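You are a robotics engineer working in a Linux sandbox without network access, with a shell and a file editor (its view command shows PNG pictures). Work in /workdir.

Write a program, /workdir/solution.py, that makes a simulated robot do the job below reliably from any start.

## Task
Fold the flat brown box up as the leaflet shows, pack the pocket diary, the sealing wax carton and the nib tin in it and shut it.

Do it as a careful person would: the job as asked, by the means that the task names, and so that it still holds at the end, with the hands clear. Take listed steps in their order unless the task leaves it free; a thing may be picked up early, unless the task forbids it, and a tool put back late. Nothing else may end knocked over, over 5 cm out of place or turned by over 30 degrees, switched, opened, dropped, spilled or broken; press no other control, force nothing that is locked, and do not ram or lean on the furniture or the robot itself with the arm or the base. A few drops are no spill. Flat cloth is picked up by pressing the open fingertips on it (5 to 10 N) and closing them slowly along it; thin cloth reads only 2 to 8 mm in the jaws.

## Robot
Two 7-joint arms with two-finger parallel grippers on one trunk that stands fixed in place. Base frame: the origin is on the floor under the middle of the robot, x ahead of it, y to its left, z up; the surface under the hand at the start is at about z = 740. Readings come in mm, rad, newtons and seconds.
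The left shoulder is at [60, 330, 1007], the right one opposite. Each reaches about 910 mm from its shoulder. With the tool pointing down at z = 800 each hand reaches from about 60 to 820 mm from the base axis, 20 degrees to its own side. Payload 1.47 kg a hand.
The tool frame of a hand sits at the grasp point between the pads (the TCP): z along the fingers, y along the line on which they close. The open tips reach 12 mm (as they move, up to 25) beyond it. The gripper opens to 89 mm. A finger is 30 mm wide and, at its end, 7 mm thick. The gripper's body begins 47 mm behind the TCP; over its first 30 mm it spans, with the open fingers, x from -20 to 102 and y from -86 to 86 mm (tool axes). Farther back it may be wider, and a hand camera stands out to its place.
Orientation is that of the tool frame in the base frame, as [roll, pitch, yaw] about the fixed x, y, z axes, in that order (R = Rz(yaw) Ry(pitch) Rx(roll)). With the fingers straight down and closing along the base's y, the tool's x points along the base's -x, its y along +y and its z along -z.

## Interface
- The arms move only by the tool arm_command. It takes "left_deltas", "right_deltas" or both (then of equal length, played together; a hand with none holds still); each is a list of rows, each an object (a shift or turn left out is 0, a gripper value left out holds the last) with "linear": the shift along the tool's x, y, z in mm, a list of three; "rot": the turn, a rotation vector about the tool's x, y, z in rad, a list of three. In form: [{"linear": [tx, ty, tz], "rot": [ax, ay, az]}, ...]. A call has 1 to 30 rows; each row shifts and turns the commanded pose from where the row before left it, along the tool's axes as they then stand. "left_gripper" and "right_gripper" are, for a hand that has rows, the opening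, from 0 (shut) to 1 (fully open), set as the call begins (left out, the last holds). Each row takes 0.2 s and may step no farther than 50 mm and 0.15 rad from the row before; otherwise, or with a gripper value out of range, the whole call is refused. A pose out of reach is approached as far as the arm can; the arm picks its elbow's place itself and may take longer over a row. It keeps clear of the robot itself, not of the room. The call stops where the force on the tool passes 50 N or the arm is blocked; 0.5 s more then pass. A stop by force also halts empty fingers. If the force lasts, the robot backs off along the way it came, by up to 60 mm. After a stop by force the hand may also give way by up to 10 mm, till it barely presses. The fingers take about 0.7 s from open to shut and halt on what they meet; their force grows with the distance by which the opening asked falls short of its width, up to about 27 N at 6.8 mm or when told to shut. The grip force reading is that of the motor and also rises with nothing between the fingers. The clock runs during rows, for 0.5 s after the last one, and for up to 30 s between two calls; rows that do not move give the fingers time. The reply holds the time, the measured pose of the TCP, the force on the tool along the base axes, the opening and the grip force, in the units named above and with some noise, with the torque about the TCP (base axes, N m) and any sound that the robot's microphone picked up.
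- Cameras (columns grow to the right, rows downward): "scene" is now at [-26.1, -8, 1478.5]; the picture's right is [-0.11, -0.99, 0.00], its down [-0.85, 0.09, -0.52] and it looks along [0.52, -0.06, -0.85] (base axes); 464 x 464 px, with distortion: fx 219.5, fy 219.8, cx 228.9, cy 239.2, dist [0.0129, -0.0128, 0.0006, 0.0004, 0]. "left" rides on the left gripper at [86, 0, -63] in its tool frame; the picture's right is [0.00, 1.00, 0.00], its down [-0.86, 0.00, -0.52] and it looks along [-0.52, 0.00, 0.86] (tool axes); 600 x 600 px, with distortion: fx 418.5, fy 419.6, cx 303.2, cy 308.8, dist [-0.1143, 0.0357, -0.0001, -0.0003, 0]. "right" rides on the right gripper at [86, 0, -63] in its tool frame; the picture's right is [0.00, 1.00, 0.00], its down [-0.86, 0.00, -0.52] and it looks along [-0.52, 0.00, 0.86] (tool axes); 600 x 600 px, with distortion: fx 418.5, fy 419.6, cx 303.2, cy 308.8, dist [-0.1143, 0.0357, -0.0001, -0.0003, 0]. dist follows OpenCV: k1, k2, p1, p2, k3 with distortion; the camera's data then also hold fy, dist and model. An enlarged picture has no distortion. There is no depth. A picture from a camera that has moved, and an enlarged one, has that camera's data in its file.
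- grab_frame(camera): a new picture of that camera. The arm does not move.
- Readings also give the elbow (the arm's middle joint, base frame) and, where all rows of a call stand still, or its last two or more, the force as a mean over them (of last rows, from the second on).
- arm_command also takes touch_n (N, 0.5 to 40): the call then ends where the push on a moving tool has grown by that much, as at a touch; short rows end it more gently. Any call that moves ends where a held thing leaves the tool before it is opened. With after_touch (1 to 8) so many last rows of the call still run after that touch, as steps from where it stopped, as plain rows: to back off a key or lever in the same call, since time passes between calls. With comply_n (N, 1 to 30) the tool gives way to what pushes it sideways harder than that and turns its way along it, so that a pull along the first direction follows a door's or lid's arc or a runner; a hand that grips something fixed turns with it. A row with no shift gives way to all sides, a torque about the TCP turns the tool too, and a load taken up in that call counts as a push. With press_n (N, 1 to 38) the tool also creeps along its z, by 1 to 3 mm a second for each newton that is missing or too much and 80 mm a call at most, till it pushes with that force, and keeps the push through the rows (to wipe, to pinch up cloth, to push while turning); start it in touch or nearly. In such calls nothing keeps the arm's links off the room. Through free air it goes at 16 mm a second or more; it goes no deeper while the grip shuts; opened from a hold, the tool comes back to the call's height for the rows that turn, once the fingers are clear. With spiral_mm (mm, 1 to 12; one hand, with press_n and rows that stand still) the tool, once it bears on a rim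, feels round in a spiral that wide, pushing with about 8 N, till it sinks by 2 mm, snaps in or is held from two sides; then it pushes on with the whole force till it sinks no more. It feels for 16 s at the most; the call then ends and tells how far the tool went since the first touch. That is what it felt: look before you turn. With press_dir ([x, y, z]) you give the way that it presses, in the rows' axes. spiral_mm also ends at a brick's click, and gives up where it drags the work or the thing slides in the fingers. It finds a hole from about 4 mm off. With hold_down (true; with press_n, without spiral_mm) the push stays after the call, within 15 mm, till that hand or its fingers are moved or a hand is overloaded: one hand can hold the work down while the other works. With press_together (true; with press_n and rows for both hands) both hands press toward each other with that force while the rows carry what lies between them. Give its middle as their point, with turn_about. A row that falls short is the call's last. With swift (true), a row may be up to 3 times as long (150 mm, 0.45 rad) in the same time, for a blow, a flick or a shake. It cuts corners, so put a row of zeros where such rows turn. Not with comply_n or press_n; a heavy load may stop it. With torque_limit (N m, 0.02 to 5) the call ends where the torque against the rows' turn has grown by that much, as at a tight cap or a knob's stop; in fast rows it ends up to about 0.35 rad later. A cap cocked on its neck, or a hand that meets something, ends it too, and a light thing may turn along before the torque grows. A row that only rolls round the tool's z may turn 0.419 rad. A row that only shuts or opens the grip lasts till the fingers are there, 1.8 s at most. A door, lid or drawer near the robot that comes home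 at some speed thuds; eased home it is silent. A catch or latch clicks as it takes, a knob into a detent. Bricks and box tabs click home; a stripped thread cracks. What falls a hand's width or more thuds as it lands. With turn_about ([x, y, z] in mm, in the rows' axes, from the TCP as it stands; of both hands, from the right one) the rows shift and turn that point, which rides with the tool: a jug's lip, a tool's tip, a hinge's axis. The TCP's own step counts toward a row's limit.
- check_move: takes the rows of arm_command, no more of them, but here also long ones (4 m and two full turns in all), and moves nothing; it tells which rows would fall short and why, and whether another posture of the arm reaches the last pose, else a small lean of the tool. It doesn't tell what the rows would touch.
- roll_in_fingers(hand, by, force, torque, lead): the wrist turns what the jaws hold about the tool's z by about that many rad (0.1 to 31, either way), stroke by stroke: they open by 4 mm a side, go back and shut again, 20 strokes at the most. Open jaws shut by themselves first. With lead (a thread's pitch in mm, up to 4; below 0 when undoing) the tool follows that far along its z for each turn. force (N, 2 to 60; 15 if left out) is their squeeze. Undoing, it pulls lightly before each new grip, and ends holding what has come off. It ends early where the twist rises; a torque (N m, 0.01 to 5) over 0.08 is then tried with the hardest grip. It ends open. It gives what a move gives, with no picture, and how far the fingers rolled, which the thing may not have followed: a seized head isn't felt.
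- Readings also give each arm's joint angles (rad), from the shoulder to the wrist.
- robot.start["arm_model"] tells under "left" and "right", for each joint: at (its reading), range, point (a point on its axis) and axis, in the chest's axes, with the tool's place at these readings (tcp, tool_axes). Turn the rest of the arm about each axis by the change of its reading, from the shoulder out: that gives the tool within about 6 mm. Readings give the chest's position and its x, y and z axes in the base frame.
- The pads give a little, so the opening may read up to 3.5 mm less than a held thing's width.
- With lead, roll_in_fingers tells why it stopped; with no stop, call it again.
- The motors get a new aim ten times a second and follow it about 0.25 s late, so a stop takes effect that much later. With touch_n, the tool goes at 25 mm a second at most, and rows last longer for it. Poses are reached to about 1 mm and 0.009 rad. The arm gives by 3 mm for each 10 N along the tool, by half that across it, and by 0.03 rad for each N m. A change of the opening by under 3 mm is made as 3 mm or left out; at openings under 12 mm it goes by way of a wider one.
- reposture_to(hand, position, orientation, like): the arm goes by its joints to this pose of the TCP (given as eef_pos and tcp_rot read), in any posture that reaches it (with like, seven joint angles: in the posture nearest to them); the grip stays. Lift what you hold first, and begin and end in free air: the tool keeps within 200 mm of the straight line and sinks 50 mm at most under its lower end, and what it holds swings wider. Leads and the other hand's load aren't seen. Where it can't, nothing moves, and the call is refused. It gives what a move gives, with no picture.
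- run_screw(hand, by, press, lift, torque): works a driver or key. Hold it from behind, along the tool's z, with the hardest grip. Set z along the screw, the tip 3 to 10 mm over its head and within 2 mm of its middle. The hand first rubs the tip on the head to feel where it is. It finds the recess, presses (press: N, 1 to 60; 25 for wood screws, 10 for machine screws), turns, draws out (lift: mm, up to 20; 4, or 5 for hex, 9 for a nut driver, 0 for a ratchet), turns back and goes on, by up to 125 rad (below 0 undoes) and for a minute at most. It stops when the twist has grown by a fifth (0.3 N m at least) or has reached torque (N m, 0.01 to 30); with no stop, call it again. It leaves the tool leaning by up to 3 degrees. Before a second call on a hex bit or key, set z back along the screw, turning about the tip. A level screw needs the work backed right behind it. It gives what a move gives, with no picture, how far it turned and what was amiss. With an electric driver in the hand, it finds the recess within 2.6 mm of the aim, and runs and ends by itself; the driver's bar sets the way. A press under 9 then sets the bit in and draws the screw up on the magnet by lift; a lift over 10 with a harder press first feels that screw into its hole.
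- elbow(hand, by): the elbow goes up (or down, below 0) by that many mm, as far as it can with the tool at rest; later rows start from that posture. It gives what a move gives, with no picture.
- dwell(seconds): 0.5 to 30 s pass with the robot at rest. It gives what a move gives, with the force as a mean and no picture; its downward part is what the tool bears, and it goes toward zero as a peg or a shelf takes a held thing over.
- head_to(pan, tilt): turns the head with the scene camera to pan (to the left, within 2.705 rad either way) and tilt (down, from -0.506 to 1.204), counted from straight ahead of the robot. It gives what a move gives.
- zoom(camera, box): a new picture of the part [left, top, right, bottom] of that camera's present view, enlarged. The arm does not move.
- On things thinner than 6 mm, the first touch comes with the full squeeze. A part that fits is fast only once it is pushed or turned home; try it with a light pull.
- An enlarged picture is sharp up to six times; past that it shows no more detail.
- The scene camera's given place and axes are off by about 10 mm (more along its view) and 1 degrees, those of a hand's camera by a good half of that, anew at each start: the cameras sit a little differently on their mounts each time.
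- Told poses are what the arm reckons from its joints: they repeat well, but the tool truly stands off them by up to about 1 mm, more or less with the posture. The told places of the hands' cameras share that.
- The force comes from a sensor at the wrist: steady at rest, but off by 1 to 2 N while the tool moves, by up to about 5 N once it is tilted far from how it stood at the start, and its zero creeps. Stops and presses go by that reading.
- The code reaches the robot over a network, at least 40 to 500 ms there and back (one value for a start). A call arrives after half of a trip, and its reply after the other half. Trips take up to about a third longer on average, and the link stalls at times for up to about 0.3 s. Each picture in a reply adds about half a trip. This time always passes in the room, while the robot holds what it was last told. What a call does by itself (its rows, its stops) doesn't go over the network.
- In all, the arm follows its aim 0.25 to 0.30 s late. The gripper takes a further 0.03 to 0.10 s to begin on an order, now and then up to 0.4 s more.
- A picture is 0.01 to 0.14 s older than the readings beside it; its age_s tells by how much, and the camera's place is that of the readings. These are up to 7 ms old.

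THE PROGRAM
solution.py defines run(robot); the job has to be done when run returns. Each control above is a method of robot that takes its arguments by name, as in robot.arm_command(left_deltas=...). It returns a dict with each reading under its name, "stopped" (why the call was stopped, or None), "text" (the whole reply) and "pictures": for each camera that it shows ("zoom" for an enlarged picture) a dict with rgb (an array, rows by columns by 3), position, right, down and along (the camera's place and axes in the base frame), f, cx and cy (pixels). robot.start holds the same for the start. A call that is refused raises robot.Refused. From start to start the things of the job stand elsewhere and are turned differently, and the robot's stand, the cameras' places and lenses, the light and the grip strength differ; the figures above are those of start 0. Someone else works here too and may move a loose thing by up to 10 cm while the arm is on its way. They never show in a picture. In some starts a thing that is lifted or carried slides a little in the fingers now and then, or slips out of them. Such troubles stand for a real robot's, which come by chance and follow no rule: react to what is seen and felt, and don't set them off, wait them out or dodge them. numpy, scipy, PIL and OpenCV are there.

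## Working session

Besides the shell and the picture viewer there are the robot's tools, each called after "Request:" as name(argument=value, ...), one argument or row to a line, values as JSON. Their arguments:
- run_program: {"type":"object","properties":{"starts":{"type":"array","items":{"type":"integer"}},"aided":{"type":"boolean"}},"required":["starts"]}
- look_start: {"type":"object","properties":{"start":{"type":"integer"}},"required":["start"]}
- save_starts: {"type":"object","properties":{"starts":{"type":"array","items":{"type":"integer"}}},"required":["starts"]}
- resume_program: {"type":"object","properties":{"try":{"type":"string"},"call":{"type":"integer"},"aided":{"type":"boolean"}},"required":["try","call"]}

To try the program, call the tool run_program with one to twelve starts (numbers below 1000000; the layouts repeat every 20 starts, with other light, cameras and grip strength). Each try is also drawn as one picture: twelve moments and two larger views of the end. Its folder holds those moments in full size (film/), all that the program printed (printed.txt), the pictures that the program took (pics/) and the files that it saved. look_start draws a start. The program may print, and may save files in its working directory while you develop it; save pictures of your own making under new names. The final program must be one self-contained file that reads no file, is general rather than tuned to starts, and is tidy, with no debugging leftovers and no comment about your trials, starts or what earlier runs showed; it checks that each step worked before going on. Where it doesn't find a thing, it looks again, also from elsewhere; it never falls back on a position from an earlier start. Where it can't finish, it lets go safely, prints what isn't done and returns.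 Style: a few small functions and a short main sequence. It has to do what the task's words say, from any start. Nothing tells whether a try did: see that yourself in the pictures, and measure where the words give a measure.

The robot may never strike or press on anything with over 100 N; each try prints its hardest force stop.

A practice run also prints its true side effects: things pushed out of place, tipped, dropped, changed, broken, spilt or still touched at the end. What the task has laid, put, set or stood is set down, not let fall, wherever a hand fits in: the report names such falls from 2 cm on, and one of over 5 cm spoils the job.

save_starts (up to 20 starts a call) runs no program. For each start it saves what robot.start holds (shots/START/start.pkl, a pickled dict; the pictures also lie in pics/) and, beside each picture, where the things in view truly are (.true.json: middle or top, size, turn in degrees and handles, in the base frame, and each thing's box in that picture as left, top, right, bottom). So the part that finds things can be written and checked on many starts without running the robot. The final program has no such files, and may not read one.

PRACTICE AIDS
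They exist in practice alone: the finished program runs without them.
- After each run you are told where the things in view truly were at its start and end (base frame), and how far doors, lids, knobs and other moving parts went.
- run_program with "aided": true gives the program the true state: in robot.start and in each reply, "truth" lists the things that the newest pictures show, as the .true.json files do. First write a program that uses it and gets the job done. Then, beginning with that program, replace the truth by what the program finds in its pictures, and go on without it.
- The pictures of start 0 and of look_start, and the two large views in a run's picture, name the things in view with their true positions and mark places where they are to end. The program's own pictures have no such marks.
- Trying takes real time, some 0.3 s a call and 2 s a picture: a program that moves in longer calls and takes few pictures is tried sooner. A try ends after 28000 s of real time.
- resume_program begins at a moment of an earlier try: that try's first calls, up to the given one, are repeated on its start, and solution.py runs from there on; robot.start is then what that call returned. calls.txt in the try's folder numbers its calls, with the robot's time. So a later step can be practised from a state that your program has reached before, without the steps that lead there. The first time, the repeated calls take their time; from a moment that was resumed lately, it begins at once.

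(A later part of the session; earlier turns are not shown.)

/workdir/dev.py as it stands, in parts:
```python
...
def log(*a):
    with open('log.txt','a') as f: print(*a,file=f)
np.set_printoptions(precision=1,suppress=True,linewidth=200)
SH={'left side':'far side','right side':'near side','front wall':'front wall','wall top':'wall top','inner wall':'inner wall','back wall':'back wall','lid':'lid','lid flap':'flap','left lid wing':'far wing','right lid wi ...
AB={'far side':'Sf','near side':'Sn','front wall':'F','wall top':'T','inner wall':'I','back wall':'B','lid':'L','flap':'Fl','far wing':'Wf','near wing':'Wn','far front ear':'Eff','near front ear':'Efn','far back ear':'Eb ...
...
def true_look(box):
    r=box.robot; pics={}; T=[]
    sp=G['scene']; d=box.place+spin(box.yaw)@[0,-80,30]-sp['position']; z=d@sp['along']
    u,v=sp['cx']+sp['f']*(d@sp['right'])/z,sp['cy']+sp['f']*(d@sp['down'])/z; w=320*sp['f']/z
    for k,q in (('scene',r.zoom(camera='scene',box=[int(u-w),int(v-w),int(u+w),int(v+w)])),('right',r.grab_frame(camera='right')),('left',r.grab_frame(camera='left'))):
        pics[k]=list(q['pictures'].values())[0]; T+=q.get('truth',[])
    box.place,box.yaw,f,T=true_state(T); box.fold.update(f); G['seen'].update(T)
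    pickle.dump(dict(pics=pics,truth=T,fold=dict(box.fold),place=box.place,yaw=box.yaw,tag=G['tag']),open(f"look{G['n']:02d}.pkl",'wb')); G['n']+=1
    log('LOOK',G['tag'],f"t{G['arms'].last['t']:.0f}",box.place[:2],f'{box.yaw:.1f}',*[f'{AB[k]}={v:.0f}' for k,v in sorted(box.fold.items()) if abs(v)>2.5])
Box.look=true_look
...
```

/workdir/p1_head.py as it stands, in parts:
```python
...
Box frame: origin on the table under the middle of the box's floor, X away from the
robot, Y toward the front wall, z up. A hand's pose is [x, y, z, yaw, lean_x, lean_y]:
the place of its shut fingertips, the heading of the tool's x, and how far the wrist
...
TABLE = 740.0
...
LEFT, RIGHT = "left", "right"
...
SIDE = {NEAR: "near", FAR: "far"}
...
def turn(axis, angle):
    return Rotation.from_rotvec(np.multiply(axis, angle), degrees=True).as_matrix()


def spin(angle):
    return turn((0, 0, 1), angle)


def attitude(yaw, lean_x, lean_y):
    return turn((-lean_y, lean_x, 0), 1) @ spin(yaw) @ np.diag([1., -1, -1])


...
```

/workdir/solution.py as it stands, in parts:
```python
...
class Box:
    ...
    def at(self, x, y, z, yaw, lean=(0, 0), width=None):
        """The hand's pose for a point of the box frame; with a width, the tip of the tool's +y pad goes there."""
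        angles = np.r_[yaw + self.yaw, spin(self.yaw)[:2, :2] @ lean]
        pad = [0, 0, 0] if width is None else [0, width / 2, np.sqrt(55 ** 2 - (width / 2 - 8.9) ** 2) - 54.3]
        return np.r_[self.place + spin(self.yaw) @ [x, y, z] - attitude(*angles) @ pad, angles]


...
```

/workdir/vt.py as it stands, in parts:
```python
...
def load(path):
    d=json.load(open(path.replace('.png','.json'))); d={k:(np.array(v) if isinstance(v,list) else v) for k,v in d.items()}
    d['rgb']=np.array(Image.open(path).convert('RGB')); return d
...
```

View /workdir/pics/a.png

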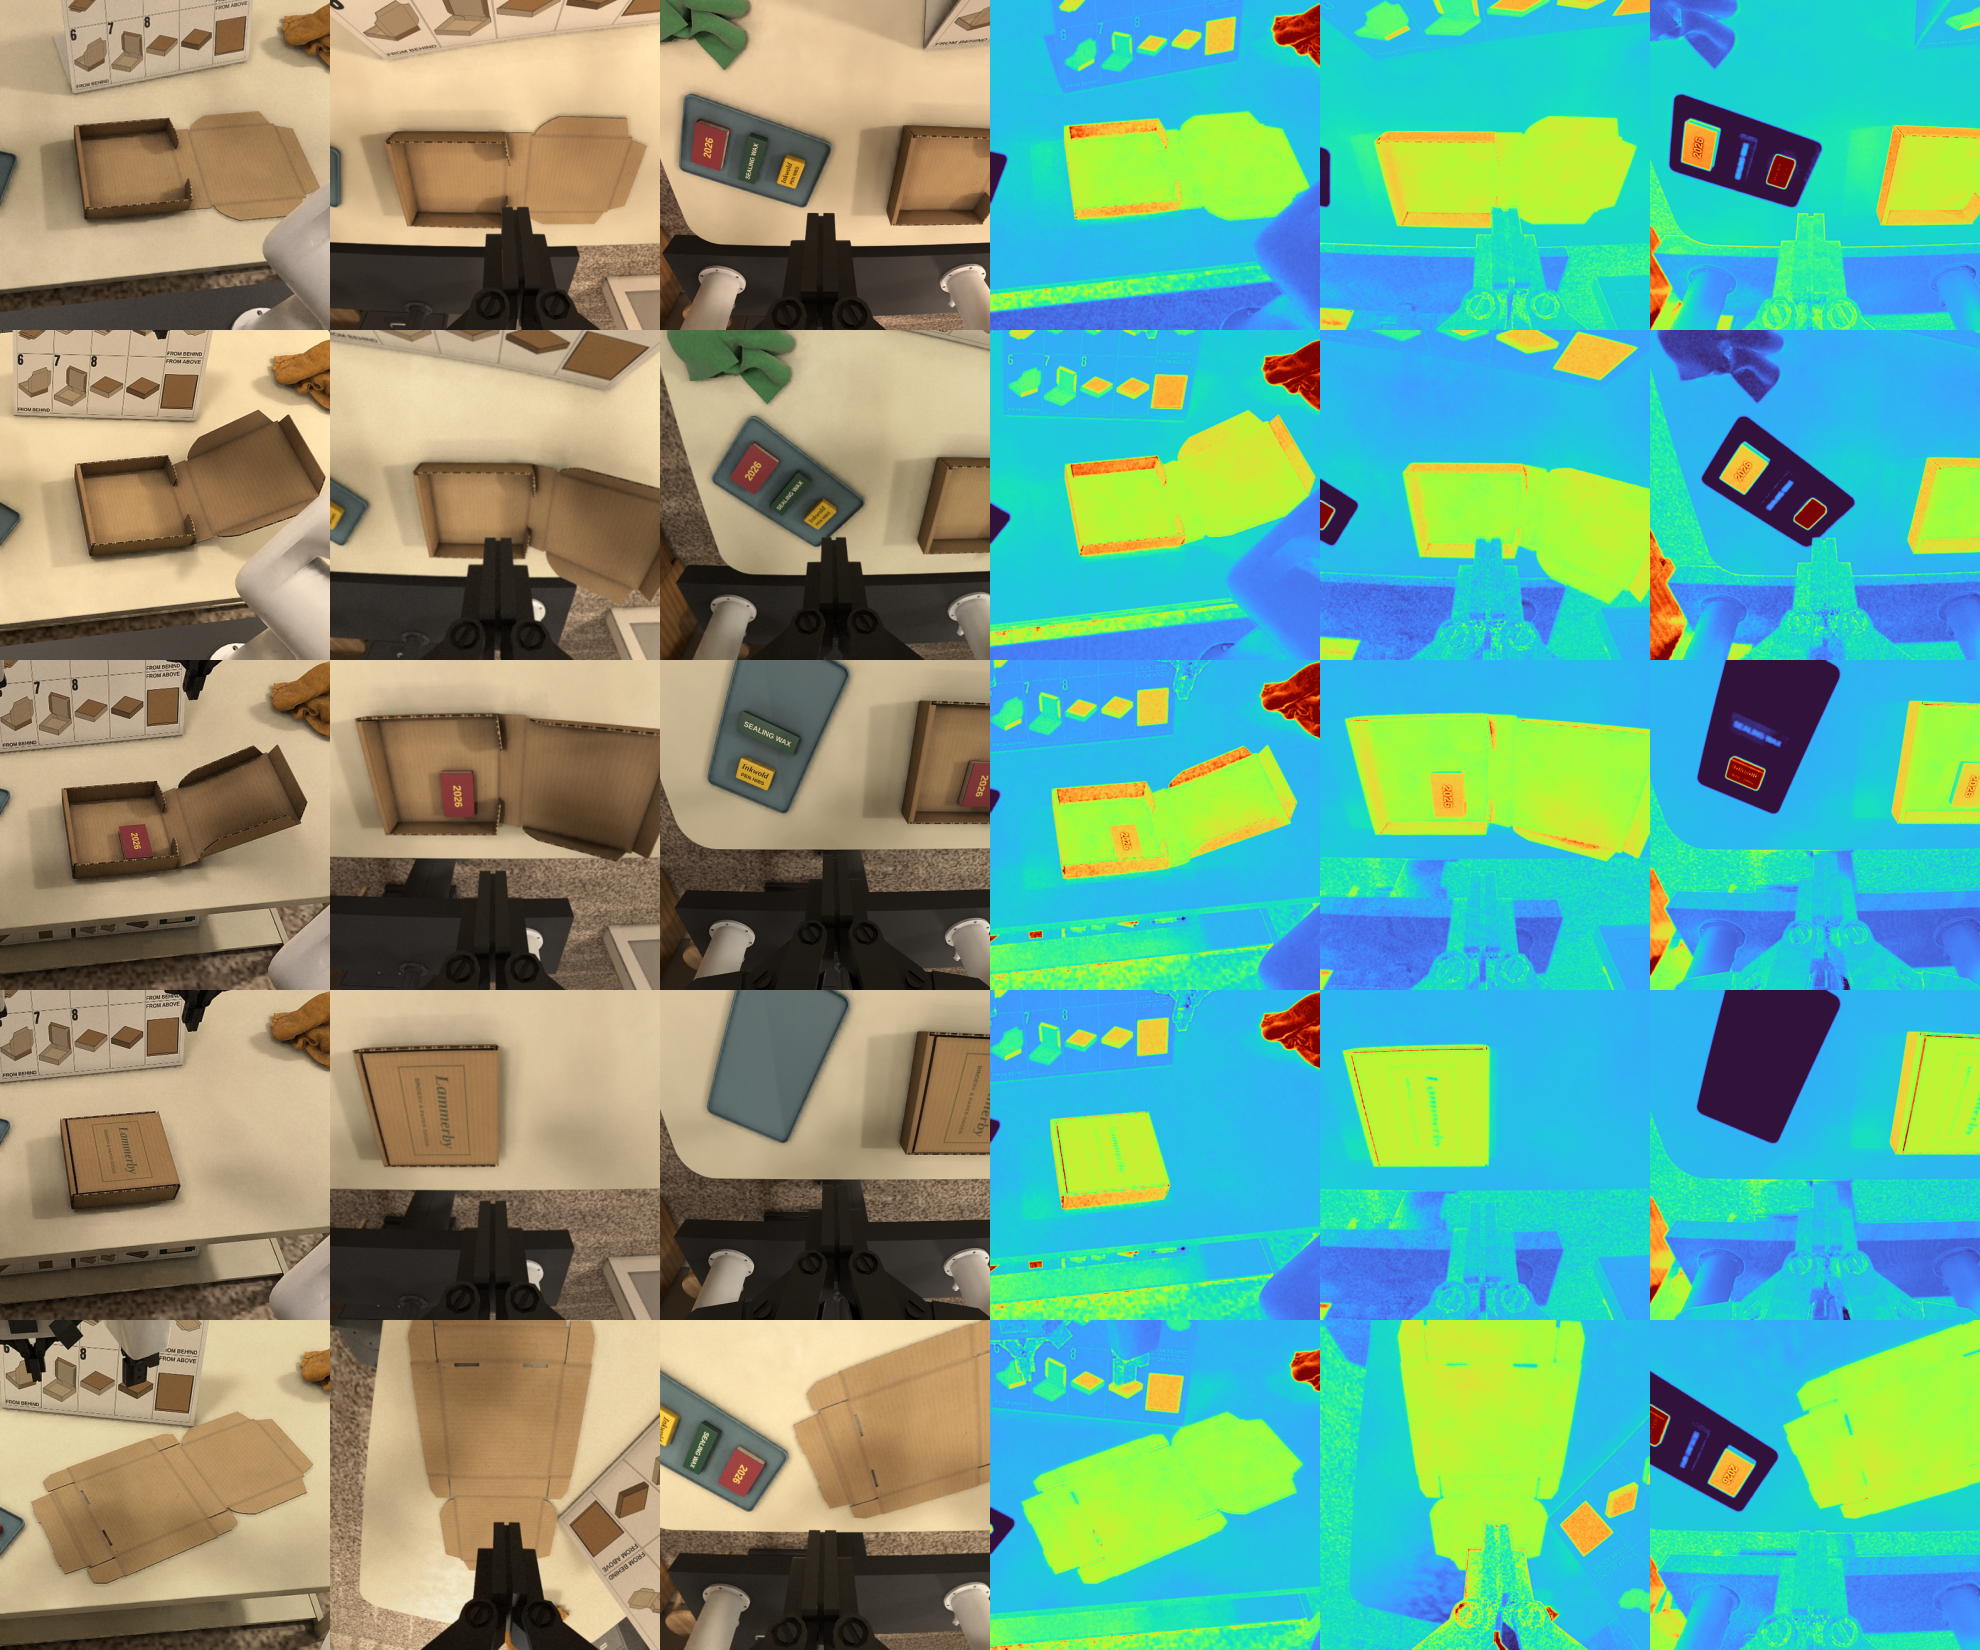

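```bash
cd /workdir && cat > t2.py <<'E'
import pickle,numpy as np,cv2,sys,glob,json,collections
S=collections.defaultdict(set)
for s in range(20):
    for f in glob.glob(f'shots/{s}/pics/*.true.json'):
        T=json.load(open(f)); T=T if isinstance(T,list) else T['things']
        for t in T:
            if 'size' in t: S[t['name']].add(tuple(t['size'])+(t.get('centre',t.get('top',[0,0,0]))[2],))
for k,v in S.items(): print(k,list(v)[:4],len(v))
for r in ('040_start0','040_start6','040_start13','040_start2'):
  for k in('scene','right','left'):
    o=[]
    for f in sorted(glob.glob(f'runs/{r}/look*.pkl'))[::2]:
        d=pickle.load(open(f,'rb')); rgb=cv2.GaussianBlur(d['pics'][k]['rgb'].astype(np.float32),(0,0),1.5); L=np.log(rgb+4)
        g=rgb[...,1]; m=g>np.percentile(g,75)
        o.append('%.2f/%.2f/%d'%(np.median((L[...,0]-L[...,1])[m]),np.median((L[...,1]-L[...,2])[m]),np.median(g[m])))
    print(r[4:],k,*o)
E
python3 t2.py
```

```text
flat brown box [(183.0, 193.0, 3.0, 741.0), (183.0, 193.0, 3.0, 742.0)] 2
pocket diary [(78.0, 52.0, 17.0, 752.0)] 1
flat brown box inside [(156.0, 156.0, 743.0)] 1
sealing wax carton [(90.0, 30.0, 17.0, 752.0)] 1
nib tin [(56.0, 36.0, 17.0, 752.0)] 1
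order tray [(150.0, 250.0, 10.0, 745.0)] 1
leaflet [(420.0, 193.0, 265.0, 873.0)] 1
start0 scene 0.11/0.21/193 0.11/0.21/195 0.11/0.22/190 0.11/0.21/191 0.11/0.21/191 0.11/0.21/191 0.11/0.22/192 0.11/0.21/189 0.11/0.21/190 0.11/0.21/190 0.11/0.21/194
start0 right 0.14/0.24/201 0.13/0.25/210 0.14/0.24/199 0.14/0.24/194 0.14/0.24/189 0.14/0.24/199 0.14/0.24/209 0.14/0.24/203 0.14/0.24/192 0.14/0.24/200 0.14/0.25/192
start0 left 0.15/0.23/194 0.15/0.23/194 0.15/0.23/199 0.15/0.23/199 0.15/0.23/184 0.15/0.23/201 0.15/0.23/200 0.15/0.23/196 0.15/0.23/190 0.15/0.23/175 0.15/0.24/151
start6 scene 0.08/0.24/192 0.08/0.24/195 0.08/0.24/192 0.08/0.24/192 0.08/0.24/192 0.08/0.24/192 0.06/0.12/197
start6 right 0.13/0.28/208 0.12/0.28/214 0.13/0.27/217 0.13/0.27/212 0.13/0.28/205 0.12/0.27/223 0.12/0.27/203
start6 left 0.08/0.25/230 0.08/0.25/215 0.07/0.25/236 0.08/0.25/233 0.08/0.25/221 0.08/0.25/216 0.24/0.42/117
start13 scene 0.11/0.24/217 0.11/0.24/219 0.11/0.24/217 0.11/0.24/216 0.11/0.24/216 0.11/0.24/217 0.11/0.24/218 0.11/0.24/216 0.11/0.24/215 0.11/0.24/216 0.11/0.24/216 0.11/0.24/217
start13 right 0.09/0.22/209 0.09/0.22/210 0.09/0.22/208 0.09/0.22/187 0.09/0.22/196 0.09/0.22/211 0.09/0.21/202 0.09/0.22/231 0.09/0.22/211 0.09/0.22/209 0.09/0.22/213 0.09/0.22/210
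start13 left 0.08/0.22/200 0.08/0.22/201 0.08/0.22/195 0.08/0.22/203 0.08/0.22/200 0.08/0.22/204 0.08/0.22/225 0.08/0.22/196 0.08/0.22/194 0.08/0.22/203 0.08/0.22/190 0.08/0.22/207
start2 scene 0.11/0.21/188 0.11/0.21/187 0.11/0.21/187 0.11/0.21/186 0.11/0.21/186 0.11/0.21/186 0.11/0.21/186 0.11/0.21/185 0.11/0.21/183 0.11/0.21/184 0.11/0.21/184 0.11/0.21/187
start2 right 0.11/0.21/184 0.10/0.21/207 0.11/0.21/171 0.11/0.21/191 0.11/0.21/202 0.11/0.21/206 0.10/0.21/205 0.11/0.21/196 0.11/0.21/212 0.11/0.21/193 0.11/0.21/188 0.10/0.21/193
start2 left 0.10/0.21/195 0.10/0.21/175 0.10/0.21/171 0.10/0.21/170 0.10/0.21/189 0.10/0.21/177 0.10/0.21/179 0.10/0.21/169 0.10/0.21/186 0.10/0.21/172 0.10/0.21/172 0.10/0.21/180
```

```bash
cd /workdir && cp p3_eyes.py old/p3_v1.py && cat > p3_eyes.py <<'E'
# ---------------------------------------------------------------- the box's shape

def mirrored(*half):
    return [*half, *[(-x, y) for x, y in half[::-1]]]


def pair(name, parent, way, crease, outline):
    return {f"{SIDE[s]} {name}": (parent.format(SIDE[s]), (s * way[0], way[1]), crease, [(s * x, y) for x, y in outline])
            for s in SIDE}


# name: (the panel it hangs on, the way it lies from its crease, that crease's place, its outline in the flat blank)
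PANELS = {
    "front wall": ("floor", (0, 1), 96.5, mirrored((93.5, 96.5), (93.5, 139.5))),
    "wall top": ("front wall", (0, 1), 139.5, mirrored((91, 139.5), (91, 146.5))),
    "inner wall": ("wall top", (0, 1), 146.5, mirrored((88.5, 146.5), (88.5, 191))),
    "back wall": ("floor", (0, -1), 96.5, mirrored((92.5, -96.5), (92.5, -140))),
    "lid": ("back wall", (0, -1), 140, mirrored((87, -140), (87, -322.5))),
    "flap": ("lid", (0, -1), 322.5, mirrored((82, -322.5), (71, -357))),
    **pair("wing", "lid", (1, 0), 86.5, [(86.5, -145), (108, -158), (122.5, -182), (122.5, -302), (86.5, -315)]),
    **pair("side", "floor", (1, 0), 91.5, [(91.5, -94), (135.5, -94), (135.5, 94), (91.5, 94)]),
    **pair("front ear", "{} side", (0, 1), 93.3, [(95, 93.3), (134, 93.3), (134, 136), (124, 150), (95, 150)]),
    **pair("back ear", "{} side", (0, -1), 93.3, [(95, -93.3), (134, -93.3), (134, -129), (124, -143), (95, -143)]),
}
OUTLINES = [mirrored((91.5, -96.5), (91.5, 96.5)), *[panel[3] for panel in PANELS.values()]]


def dotted(outline):
    return np.array([(*p, 1.5) for a, b in zip(outline, np.roll(outline, -1, 0))
                     for p in np.linspace(a, b, int(np.hypot(*(b - a)) / 5) + 1, endpoint=False)])


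DOTS = [dotted(outline) for outline in OUTLINES]


def shape(state, face=0):
    """Each panel's rim in the base frame, for a state (x, y, yaw, the creases' angles), `face` mm off its middle."""
    frames = {"floor": (spin(state[2]), np.array([*state[:2], TABLE]))}
    for (name, (parent, (x, y), crease, _)), angle in zip(PANELS.items(), state[3:]):
        axes, origin = frames[parent]
        hinge, bend = np.array([x * crease, y * crease, 1.5]), turn((y, -x, 0), angle)
        frames[name] = axes @ bend, origin + axes @ (hinge - bend @ hinge)
    return [(dots + [0, 0, face]) @ axes.T + origin for dots, (axes, origin) in zip(DOTS, frames.values())]


# ---------------------------------------------------------------- seeing

def sample(image, pixels):
    return cv2.remap(image, pixels.astype(np.float32), None, cv2.INTER_LINEAR)


class View:
    """A picture without its distortion; `card` is 1 on card, -1 on the table and 0 on anything else."""

    def __init__(self, picture, camera):
        self.camera, self.position = camera, np.array(picture["position"])
        self.axes = np.array([picture["right"], picture["down"], picture["along"]])
        self.focal = np.array([picture["f"], picture.get("fy", picture["f"])])
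        self.centre = np.array([picture["cx"], picture["cy"]])
        lens = np.c_[np.diag([*self.focal, 0])[:, :2], [*self.centre, 1]]
        rgb = cv2.undistort(np.float32(picture["rgb"]), lens, np.array(picture.get("dist", np.zeros(5)), float))
        red, self.light, blue = np.moveaxis(cv2.GaussianBlur(rgb, (0, 0), 0.7) + 4, 2, 0)
        hue = np.log(np.dstack([red / self.light, self.light / blue]))
        if camera.table_hue is None:
            camera.table_hue = np.median(hue[(self.light > np.percentile(self.light, 75)) & (red < 250)], axis=0)
        self.hue = np.float32(hue - camera.table_hue)
        warmth, tint = self.hue.sum(2), self.hue[..., 0] - self.hue[..., 1]
        other = (warmth < -0.1) | (warmth > 0.9) | (abs(tint) > 0.3) | (self.light < 60) & (warmth < 0.25)
        other = cv2.morphologyEx(np.uint8(other & (red < 255)), cv2.MORPH_OPEN, np.ones((4, 4)))
        self.card = np.clip((warmth - 0.19) / 0.1, -1, 1) * (1 - other)

    def project(self, points):
        shift, tilt = self.camera.mount[:3], self.camera.mount[3:]
        local = (points - self.position) @ (turn(tilt, 1) @ self.axes).T + shift
        return local[..., :2] / np.maximum(local[..., 2:], 20) * self.focal + self.centre

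    def plan(self, image, z, cell):
        """The image laid onto a level plane: rows run along the base's x and columns along its y."""
        x, y = np.mgrid[100:900:cell, -800:700:cell]
        return sample(image, self.project(np.dstack([x, y, 0 * x + z]))), np.dstack([x, y])

    def cover(self, rims):
        mask = np.zeros(self.card.shape, np.uint8)
        for rim in rims:
            cv2.fillPoly(mask, [np.int32(self.project(rim) * 16)], 1, shift=4)
        return mask

    def edges(self, state, reach):
        """Pairs the shape's outer edge with the card's: which dots, on which face, their normals, their goals."""
        rims = shape(state)
        dots = [self.project(rim) for rim in rims]
        along = np.vstack([np.roll(d, -1, 0) - np.roll(d, 1, 0) for d in dots])
        normal = along[:, ::-1] * [1, -1] / (np.hypot(*along.T)[:, None] + 1e-9)
        dots = np.vstack(dots)
        sides = sample(np.float32(self.cover(rims)), dots[:, None] + normal[:, None] * [[-2.5], [2.5]])
        outward = sides[:, 0] - sides[:, 1]
        normal *= np.sign(outward)[:, None]
        steps = np.arange(-reach - 4, reach + 4.1, 0.25)
        seen = sample(self.card, dots[:, None] + normal[:, None] * steps[:, None])
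        total = seen.cumsum(1)
        best = total[:, 16:-16].argmax(1) + 16
        inner, edge, outer = (total[np.arange(len(dots)), best + k] for k in (-16, 0, 16))
        found = np.flatnonzero((abs(outward) > 0.9) & (edge - inner > 8) & (edge - outer > 8))
        face = np.sign(((self.project(np.vstack(shape(state, 1.5))) - dots) * normal).sum(1))
        return found, face[found, None], normal[found], (dots + normal * (steps[best, None] + 0.125))[found]


class Camera:
    def __init__(self, slack):
        self.slack = slack * np.array([6, 6, 6, 0.6, 0.6, 0.6])    # how far its mount may be off
        self.mount, self.table_hue = np.zeros(6), None


def overlap(views, state):
    rims = shape(state)
    return sum(cv2.mean(view.card * view.cover(rims))[0] * view.card.size for view in views)


def climb(views, state):
    """Shifts and turns the shape onto the card."""
    best = overlap(views, state)
    for step in (32, 16, 8, 4):
        moves = [sign * step * np.eye(len(state))[k] / (1, 1, 3)[k] for k in range(3) for sign in (1, -1)]
        while max(scores := [overlap(views, state + move) for move in moves]) > best:
            state, best = state + moves[np.argmax(scores)], max(scores)
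    return state


def scan(views, state, creases):
    """Tries each of the creases through its range, with a slight liking for the angle it is thought to have."""
    for k in [3 + list(PANELS).index(name) for name in PANELS if name in creases]:
        tries = [np.r_[state[:k], angle, state[k + 1:]] for angle in (state[k], *range(0, 106, 5))]
        state = max(tries, key=lambda t: overlap(views, t) - 2 * abs(t[k] - state[k]))
    return state


def refine(views, state, slack, cameras=(), reaches=(10, 4)):
    """Fits the state, and the mounts of any cameras given, to the card's edges; also tells how many dots agree."""
    guess = np.concatenate([state, *[camera.mount for camera in cameras]])
    slack = np.concatenate([slack, *[camera.slack for camera in cameras]])

    def misfit(change):
        values = guess + change * slack
        for k, camera in enumerate(cameras):
            camera.mount = values[len(state) + 6 * k:][:6]
        middle = np.vstack(shape(values))
        half = np.vstack(shape(values, 1.5)) - middle
        gaps = np.concatenate([((view.project(middle[found] + face * half[found]) - goal) * normal).sum(1)
                               for view, (found, face, normal, goal) in zip(views, pairs)])
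        return np.r_[np.arcsinh(gaps / 0.7) / 3, change]

    change = np.zeros(len(guess))
    for reach in reaches:
        pairs = [view.edges(guess + change * slack, reach) for view in views]
        change = least_squares(misfit, change, max_nfev=8).x
        gaps = misfit(change)[:-len(change)]
    return (guess + change * slack)[:len(state)], gaps


class Box:
    """Where the box is and how far each crease is folded."""

    def __init__(self, robot):
        self.robot, self.views = robot, []
        self.cameras = {"scene": Camera(1.7), RIGHT: Camera(1), LEFT: Camera(1)}
        self.place, self.yaw, self.fold = np.array([0, 0, TABLE]), 0, dict.fromkeys(PANELS, 0)

    @property
    def state(self):
        return np.r_[self.place[:2], self.yaw, list(self.fold.values())]

    @state.setter
    def state(self, values):
        self.place[:2], self.yaw, self.fold = values[:2], values[2], dict(zip(PANELS, values[3:]))

    def at(self, x, y, z, yaw, lean=(0, 0), width=None):
        """The hand's pose for a point of the box frame; with a width, the tip of the tool's +y pad goes there."""
        angles = np.r_[yaw + self.yaw, spin(self.yaw)[:2, :2] @ lean]
        pad = [0, 0, 0] if width is None else [0, width / 2, np.sqrt(55 ** 2 - (width / 2 - 8.9) ** 2) - 54.3]
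        return np.r_[self.place + spin(self.yaw) @ [x, y, z] - attitude(*angles) @ pad, angles]

E
cat > vt1.py <<'E'
import pickle,sys,time,glob
exec(open('p1_head.py').read()); exec(open('p3_eyes.py').read())
np.set_printoptions(precision=1,suppress=True,linewidth=200)
from PIL import Image
def calib(run,verbose=True):
    L=[pickle.load(open(f'runs/{run}/look{i:02d}.pkl','rb')) for i in range(3)]
    b=Box(None); C=b.cameras
    views=[View(L[0]['pics'][k],C[k]) for k in C]+[View(l['pics']['right'],C['right']) for l in L[1:]]
    st=np.r_[L[0]['place'][:2]+[20,-15],L[0]['yaw']+5,np.zeros(14)]
    t=time.time(); st=climb(views,st); t1=time.time()
    st,g=refine(views,st,np.r_[50,50,10,np.full(14,0.01)],list(C.values()),(20,20,8,4))
    if verbose: print(run,'err',st[:2]-L[0]['place'][:2],round(st[2]-L[0]['yaw'],2),len(g),'rms',np.sqrt(np.mean((np.sinh(g*3)*.7)**2)).round(2),'mean',np.mean(np.sinh(g*3)*.7).round(2),*[c.mount for c in C.values()],round(t1-t,1),round(time.time()-t1,1))
    b.state=st
    return b,views,L
if __name__=='__main__':
    acc=[]
    for run in sys.argv[1:]:
        b,views,L=calib(run)
        Y,X=np.mgrid[200:-370:-1/3,-145:145:1/3]
        P=np.dstack([X,Y,0*X+3])@spin(b.yaw).T+b.place
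        for v in (views[1],views[3],views[4]):
            w=sample(v.hue.sum(2),v.project(P)); ok=sample(np.float32(v.light>70),v.project(P))>0.99
            acc.append(np.where(ok,w,np.nan))
    m=np.nanmedian(acc,0); m=(m+m[:,::-1])/2
    im=cv2.applyColorMap(np.uint8(np.clip(np.nan_to_num(m)*500,0,255)),cv2.COLORMAP_BONE)[...,::-1].copy()
    for o in OUTLINES: cv2.polylines(im,[np.int32([((x+145)*3*16,(200-y)*3*16) for x,y in o])],True,(255,0,0),1,shift=4)
    im=im[:,435+150:]; im=np.hstack([im[:570],im[570:1140],im[1140:]])
    Image.fromarray(cv2.resize(im,None,fx=2,fy=2,interpolation=cv2.INTER_NEAREST)).save('pics/a.png')
E
python3 vt1.py 040_start0 040_start2 040_start6 040_start13 039_start12 2>&1 | grep -v Warn
```

```text
040_start0 err [1.2 0.8] -0.29 1250 rms 0.95 mean -0.03 [ 1.  -5.4  0.9  0.2  0.6 -0.8] [ 5.8  1.8 -0.1  0.6  0.5 -0. ] [-0.9  3.   2.1 -0.  -0.3  0.2] 0.1 0.8
040_start2 err [-1.1 -2.3] 0.45 1067 rms 0.98 mean 0.1 [ -6.9 -12.5  -4.5  -0.3  -0.8  -0. ] [-4.5  0.4  0.8 -0.  -0.1  0.3] [ 2.9 -4.7  2.4  0.2 -0.   0.2] 0.2 0.9
040_start6 err [-1.6 -0.2] -0.21 1295 rms 0.92 mean 0.0 [-7.6 -6.6  6.9 -0.7  0.1  0. ] [-6.6  2.1  7.5 -0.2 -0.1 -0.8] [-0.2  0.4 -6.7 -0.2  0.1  0. ] 0.2 0.9
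040_start13 err [ 1.  -1.7] -0.08 1248 rms 1.04 mean -0.04 [ 2.2 -9.8 15.2 -1.1  0.7 -0.9] [-1.7  1.4  0.4  0.1  0.4  0.6] [ 6.5  3.  12.3 -0.1  0.2 -0.1] 0.1 0.8
039_start12 err [ 0.1 -2.4] 0.04 1221 rms 0.96 mean 0.07 [-1.9 -3.1 -6.7  0.7  1.1  0.3] [ 3.  -1.4  2.1  0.5  0.2  0.7] [-2.9 -0.3 -0.9  0.1  0.1  0.2] 0.1 0.8
```

View /workdir/pics/a.png

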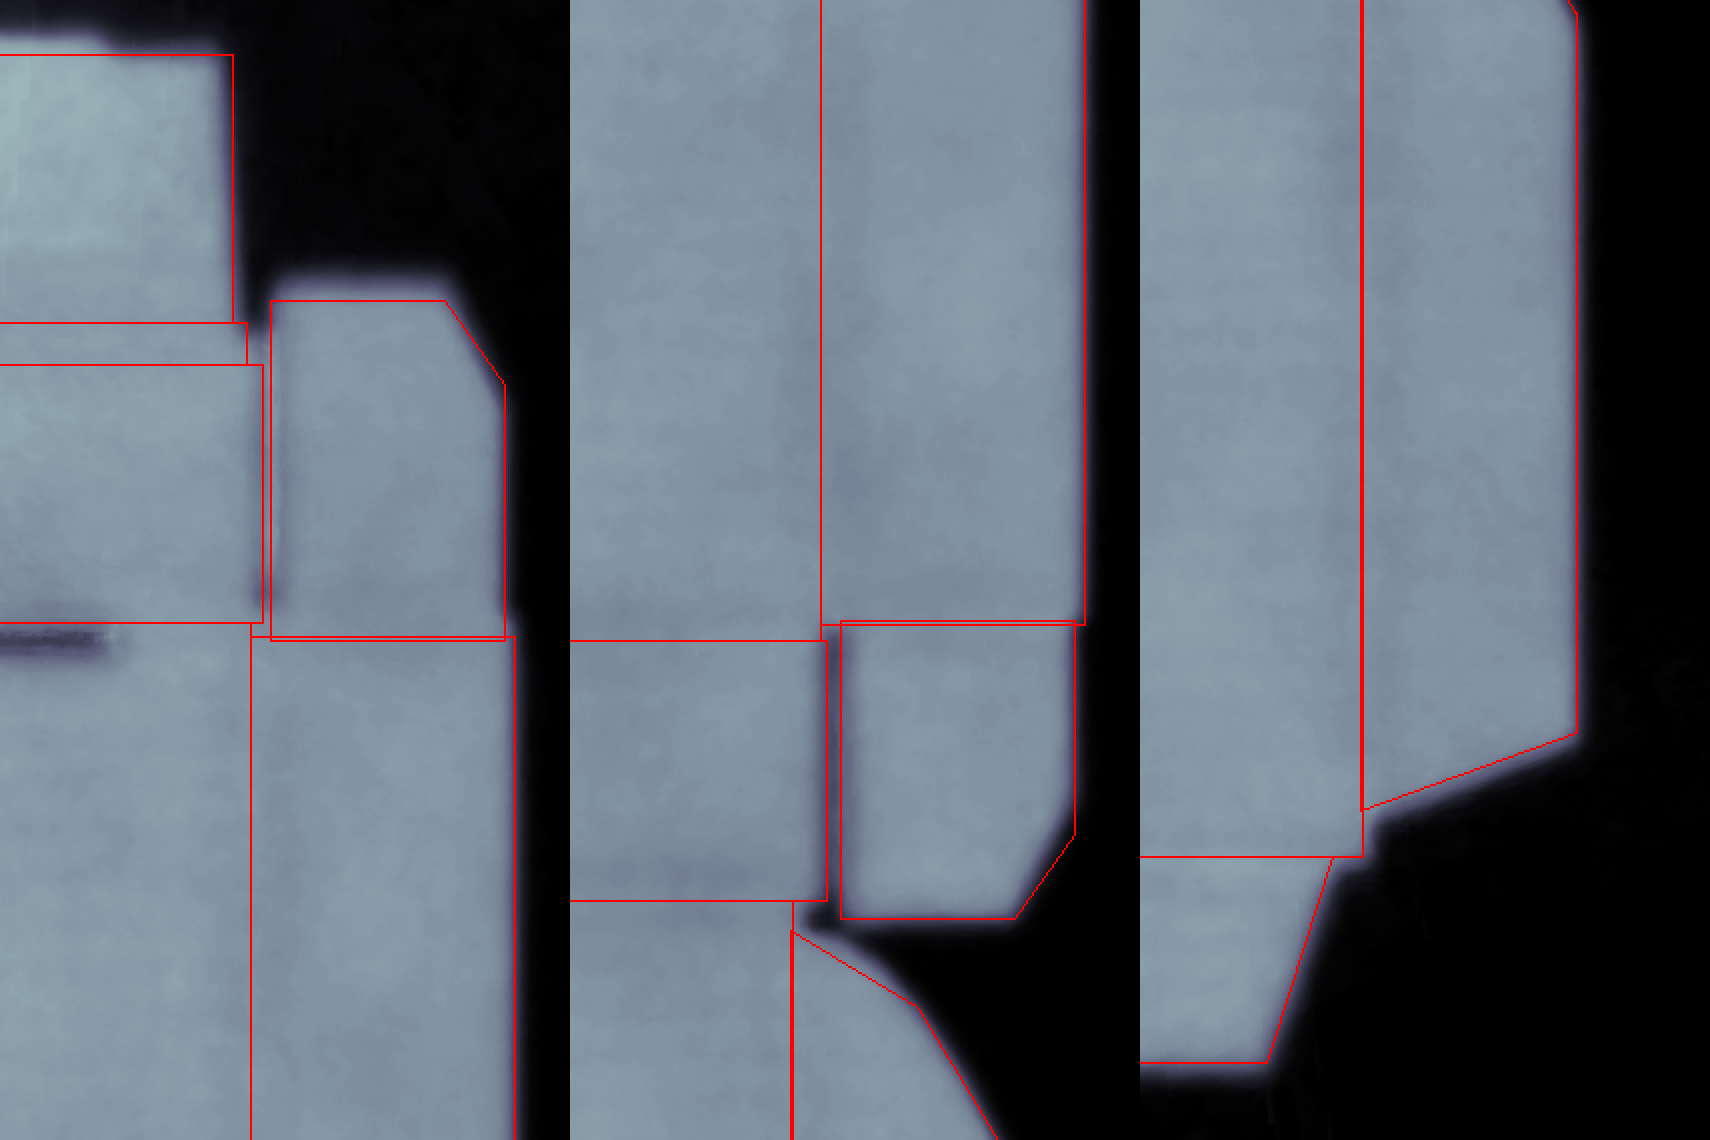

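```bash
cd /workdir && cat > vt2.py <<'E'
from vt1 import *
import collections
def resid(runs):
    acc=collections.defaultdict(list); errs=[]
    flat=np.vstack(DOTS)
    for run in runs:
        b,views,L=calib(run); errs.append(spin(b.yaw)[:2,:2].T@(b.place-L[0]['place'])[:2])
        mid=np.vstack(shape(b.state)); half=np.vstack(shape(b.state,1.5))-mid
        for v in views:
            f,face,n,goal=v.edges(b.state,6); P=mid[f]+face*half[f]
            gap=((goal-v.project(P))*n).sum(1)
            J=np.stack([((v.project(P+spin(b.yaw)[:,k])-v.project(P))*n).sum(1) for k in(0,1)],1)
            for i,g,j in zip(f,gap,J):
                d=g*j/(j@j); acc[(abs(round(flat[i,0])),round(flat[i,1]))].append([d[0]*np.sign(flat[i,0]),d[1]])
    print('mean err',np.mean(errs,0),np.std(errs,0))
    return acc
if __name__=='__main__':
    acc=resid(sys.argv[1:]); s=''
    for k in sorted(acc,key=lambda k:(-k[1],k[0])):
        if len(acc[k])>=6 and np.abs(np.median(acc[k],0)).max()>0.45: s+=f'{k}:{np.median(acc[k],0)} '
    print(s)
E
python3 vt2.py 040_start0 040_start2 040_start6 040_start13 039_start12 039_start2 039_start6 039_start13 2>&1 | tail -2
```

```text
mean err [ 0.1 -1.2] [1.2 1.2]
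(0, 191):[ 0.  -0.7] (5, 191):[-0.  -0.7] (10, 191):[-0.  -0.7] (15, 191):[-0.  -0.7] (20, 191):[-0.  -0.7] (25, 191):[-0.  -0.7] (30, 191):[-0.  -0.8] (34, 191):[-0.   1.4] (39, 191):[0.  2.2] (44, 191):[-0.   2.2] (49, 191):[-0.   2.2] (54, 191):[-0.   2.3] (59, 191):[-0.   2.1] (64, 191):[-0.   2.1] (69, 191):[-0.   0.5] (74, 191):[-0.  -0.9] (79, 191):[-0.  -0.8] (84, 191):[-0.  -0.8] (88, 191):[-2.3 -2.3] (88, 186):[-1.7  0. ] (88, 181):[-1.3  0. ] (88, 176):[-1.  0.] (88, 171):[-0.6  0. ] (88, 151):[ 0.7 -0. ] (95, 150):[ 1.4 -1.4] (100, 150):[0.  1.9] (105, 150):[-0.   1.9] (110, 150):[-0.   1.9] (114, 150):[-0.   1.7] (119, 150):[-0.   1.8] (91, 146):[-0.7 -1.1] (95, 145):[ 1.4 -0. ] (129, 143):[-0.6 -0.4] (132, 140):[-1.1 -0.8] (134, 136):[-2.  -0.6] (134, 131):[-0.5 -0. ] (134, 112):[-0.5  0. ] (134, 108):[-0.5 -0. ] (134, 103):[-0.5 -0. ] (134, 93):[ 1.3 -1.4] (134, -93):[1.3 1.5] (136, -94):[-1.1  1.1] (134, -98):[-0.5 -0. ] (134, -102):[-0.6 -0. ] (134, -107):[-0.5 -0. ] (134, -116):[-0.5 -0. ] (134, -120):[-0.6  0. ] (134, -125):[-1.5 -0. ] (134, -129):[-3.1  1. ] (132, -132):[-2.1  1.5] (129, -136):[-1.6  1.2] (92, -140):[-1.1  1.1] (126, -140):[-1.1  0.8] (95, -143):[2.  1.9] (124, -143):[-0.6  1.2] (87, -145):[ 2. -0.] (90, -147):[0.5 0.8] (94, -149):[1.1 1.9] (97, -152):[1.  1.7] (101, -154):[0.9 1.5] (104, -156):[0.3 0.5] (108, -158):[-0.6 -0.5] (120, -178):[-0.5 -0.3] (122, -182):[-0.9 -0.2] (118, -304):[ 0.3 -1. ] (114, -305):[ 0.3 -0.9] (109, -307):[ 0.4 -1.1] (104, -308):[ 0.6 -1.6] (100, -310):[ 0.6 -1.6] (96, -312):[ 0.6 -1.6] (91, -313):[ 0.5 -1.5] (87, -318):[1.9 0. ] (82, -322):[-0.  -2.5] (7, -357):[ 0.  -0.5] (71, -357):[-0.4  0.5] 
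```

```bash
cd /workdir && python3 - <<'E'
s=open('p3_eyes.py').read()
a=s.index('    "front wall": ("floor"'); b=s.index('OUTLINES =')
s=s[:a]+'''    "front wall": ("floor", (0, 1), 96.5, mirrored((93.5, 96.5), (93.5, 139.5))),
    "wall top": ("front wall", (0, 1), 139.5, mirrored((90, 139.5), (90, 146.5))),
    "inner wall": ("wall top", (0, 1), 146.5, mirrored((89.5, 146.5), (86.5, 189.5), (70, 189.5), (68, 192.5),
                                                       (35, 192.5), (33, 189.5))),
    "back wall": ("floor", (0, -1), 96.5, mirrored((92.5, -96.5), (92.5, -140))),
    "lid": ("back wall", (0, -1), 140, mirrored((88, -140), (88, -324.5))),
    "flap": ("lid", (0, -1), 323, mirrored((82, -324.5), (71, -358))),
    **pair("wing", "lid", (1, 0), 87, [(87, -144), (100, -151), (113, -166), (122.5, -183), (122.5, -303), (87, -318)]),
    **pair("side", "floor", (1, 0), 91.5, [(91.5, -94), (135.5, -94), (135.5, 94), (91.5, 94)]),
    **pair("front ear", "{} side", (0, 1), 93.3, [(96, 93.3), (133.5, 93.3), (133.5, 133), (124, 151), (96, 151)]),
    **pair("back ear", "{} side", (0, -1), 93.3, [(96, -93.3), (133.5, -93.3), (133.5, -123), (123.5, -143.5), (96, -143.5)]),
}
'''+s[b:]
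open('p3_eyes.py','w').write(s)
E
python3 vt2.py 040_start0 040_start2 040_start6 040_start13 039_start12 039_start2 039_start6 039_start13 2>&1 | cut -c1-1500
```

```text
040_start0 err [1.1 1.2] -0.18 1258 rms 0.5 mean 0.04 [ 5.1 -5.8 -0.6  0.2  0.3 -0.7] [ 7.1  2.1 -0.4  0.7  0.4  0. ] [-0.2  4.1  0.1  0.2 -0.5  0.4] 0.1 0.8
040_start2 err [-0.8 -1.2] 0.68 1077 rms 0.6 mean 0.09 [-5.2 -9.3 -2.7 -0.1 -0.9  0.1] [-2.   1.   0.7  0.  -0.4  0.4] [ 4.5 -4.8  3.7  0.2  0.   0.3] 0.2 0.8
040_start6 err [-1.5  0.6] -0.21 1299 rms 0.46 mean 0.05 [-3.5 -4.   7.3 -0.5 -0.1  0. ] [-6.   2.3  7.4 -0.2 -0.2 -0.8] [ 0.7  2.7 -8.1  0.1  0.   0.1] 0.2 0.7
040_start13 err [ 1.  -1.3] -0.01 1236 rms 0.57 mean 0.03 [ 5.8 -8.4 14.3 -1.   0.5 -0.8] [-0.7  1.4  0.1  0.2  0.3  0.6] [ 6.   4.  11.1  0.1  0.2 -0.1] 0.1 0.7
039_start12 err [-0.3 -1.5] 0.13 1238 rms 0.5 mean 0.09 [ 0.9 -2.3 -5.8  0.8  0.9  0.4] [ 4.2 -1.2  2.2  0.5 -0.   0.7] [-0.3 -0.6 -2.3  0.1 -0.2  0.3] 0.1 0.8
039_start2 err [-0.8 -1.2] 0.67 1078 rms 0.59 mean 0.09 [-5.1 -9.3 -2.7 -0.1 -0.9  0. ] [-1.9  1.   0.7  0.  -0.4  0.4] [ 4.5 -4.7  3.8  0.2  0.   0.3] 0.2 0.8
039_start6 err [-1.6  0.6] -0.19 1296 rms 0.45 mean 0.05 [-3.6 -4.   7.3 -0.5 -0.1  0. ] [-6.   2.3  7.4 -0.2 -0.2 -0.8] [ 0.8  2.7 -8.2  0.1  0.   0.1] 0.2 0.7
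039_start13 err [ 1.  -1.2] 0.01 1241 rms 0.58 mean 0.03 [ 5.8 -8.5 14.3 -1.   0.5 -0.8] [-0.3  1.3  0.1  0.2  0.3  0.6] [ 6.3  4.  11.   0.1  0.2 -0. ] 0.1 0.8
mean err [-0.1 -0.5] [1.1 1. ]
(68, 192):[-0.4 -0.9] (33, 190):[-0.4  1. ] (70, 190):[0.3 0.6] (86, 190):[-0.6 -0.6] (96, 151):[ 0.9 -0.9] (124, 151):[-0.4 -0.7] (134, 133):[-0.8 -0.2] (134, 93):[ 1.5 -1.4] (134, -93):[1.8 1.7] (136, -94):[-0.9  0.9] (96, -134):[0.5 0. ] (92, -135):[-0.5  0. ] (96, -139):[0.5 0. ] (92, -140):[-1.  1.] (96, -144):[1.4 1.4] (101, -144):[0.  0.5] (124, -144):[-0.5  0.8] (88, -145):[ 0.9 -0. ] (91, -146):[-0.4 -0.7] (122, -183):[-0.8 -0.2] (118, -305):[ 0.3 -0.6] (83, -324):[-0. -1.] (88, -324):[-1.1  1. ] (7, -358):[ 0.  -0.5] 
```

```bash
cd /workdir && cat > vt3.py <<'E'
from vt1 import *
AB={'far side':'Sf','near side':'Sn','front wall':'F','wall top':'T','inner wall':'I','back wall':'B','lid':'L','flap':'Fl','far wing':'Wf','near wing':'Wn','far front ear':'Eff','near front ear':'Efn','far back ear':'Ebf','near back ear':'Ebn'}
BA={v:k for k,v in AB.items()}
EXP={'0:crease_side':dict(Sn=16),'1:crease_side':dict(Sf=16),'2:fold_side':dict(Sn=82),'3:fold_side':dict(Sf=82),'4:fold_ears':dict(Efn=79,Eff=79),'5:fold_ears':dict(Ebn=79,Ebf=79),
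'6:crease_front':dict(F=18),'7:roll_front':dict(F=89,T=88,I=91,Sn=89,Sf=89,Efn=90,Eff=90),'8:crease_back':dict(B=18),'9:raise_back':dict(B=34,L=4),'10:crease_lid':dict(Wn=42,Wf=42,Fl=60),
'11:fold_wings':dict(Wn=93,Wf=93,B=29),'15:shut_lid':dict(B=88,L=92,Fl=87,Ebn=90,Ebf=90),'15:shut_lid:in':dict(B=90,L=72,Ebn=90,Ebf=90)}
def draw(views,st,name):
    ims=[]
    for v in views:
        im=np.uint8(np.dstack([127+127*v.card]*3))
        for r in shape(st): cv2.polylines(im,[np.int32(v.project(r)*16)],True,(255,0,0),1,shift=4)
        ims.append(cv2.resize(im,(600,600)))
    Image.fromarray(np.hstack(ims)).save(name)
for run in sys.argv[1:]:
    b,views,L=calib(run)
    for f in sorted(glob.glob(f'runs/{run}/look*.pkl'))[3:]:
        d=pickle.load(open(f,'rb')); t=time.time()
        views=[View(d['pics'][k],c) for k,c in b.cameras.items()]
        e={BA[k]:v for k,v in EXP.get(d['tag'],{}).items()}; b.fold.update(e)
        st=climb(views,b.state); st=scan(views,st,e); st=climb(views,st)
        st,g=refine(views,st,np.r_[20,20,5,[6 if k in e else 2 for k in PANELS]]); b.state=st
        vis={t['name'] for t in d['truth']}
        nm=lambda k:'flat brown box '+k.replace('far','left').replace('near','right').replace('wing','lid wing').replace('flap','lid flap')
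        print(f[-6:-4],d['tag'][:14].ljust(14),st[:2]-d['place'][:2],'%.1f'%(st[2]-d['yaw']),len(g),'%.2f'%np.mean(np.abs(g)<0.5),*[f"{AB[k]}={v:.0f}"+(f"/{d['fold'][k]:.0f}" if nm(k) in vis else '') for k,v in b.fold.items() if k in e or (nm(k) in vis and abs(v-d['fold'][k])>3)],'%.1fs'%(time.time()-t))
        draw(views,st,f'/tmp/v_{run}_{f[-6:-4]}.png')
E
python3 vt3.py 040_start0 040_start2 040_start6 2>&1 | cut -c1-200
```

```text
040_start0 err [1.1 1.2] -0.18 1258 rms 0.5 mean 0.04 [ 5.1 -5.8 -0.6  0.2  0.3 -0.7] [ 7.1  2.1 -0.4  0.7  0.4  0. ] [-0.2  4.1  0.1  0.2 -0.5  0.4] 0.1 0.8
Traceback (most recent call last):
  File "/workdir/vt3.py", line 22, in <module>
    vis={t['name'] for t in d['truth']}
         ~^^^^^^^^
TypeError: string indices must be integers, not 'str'
```

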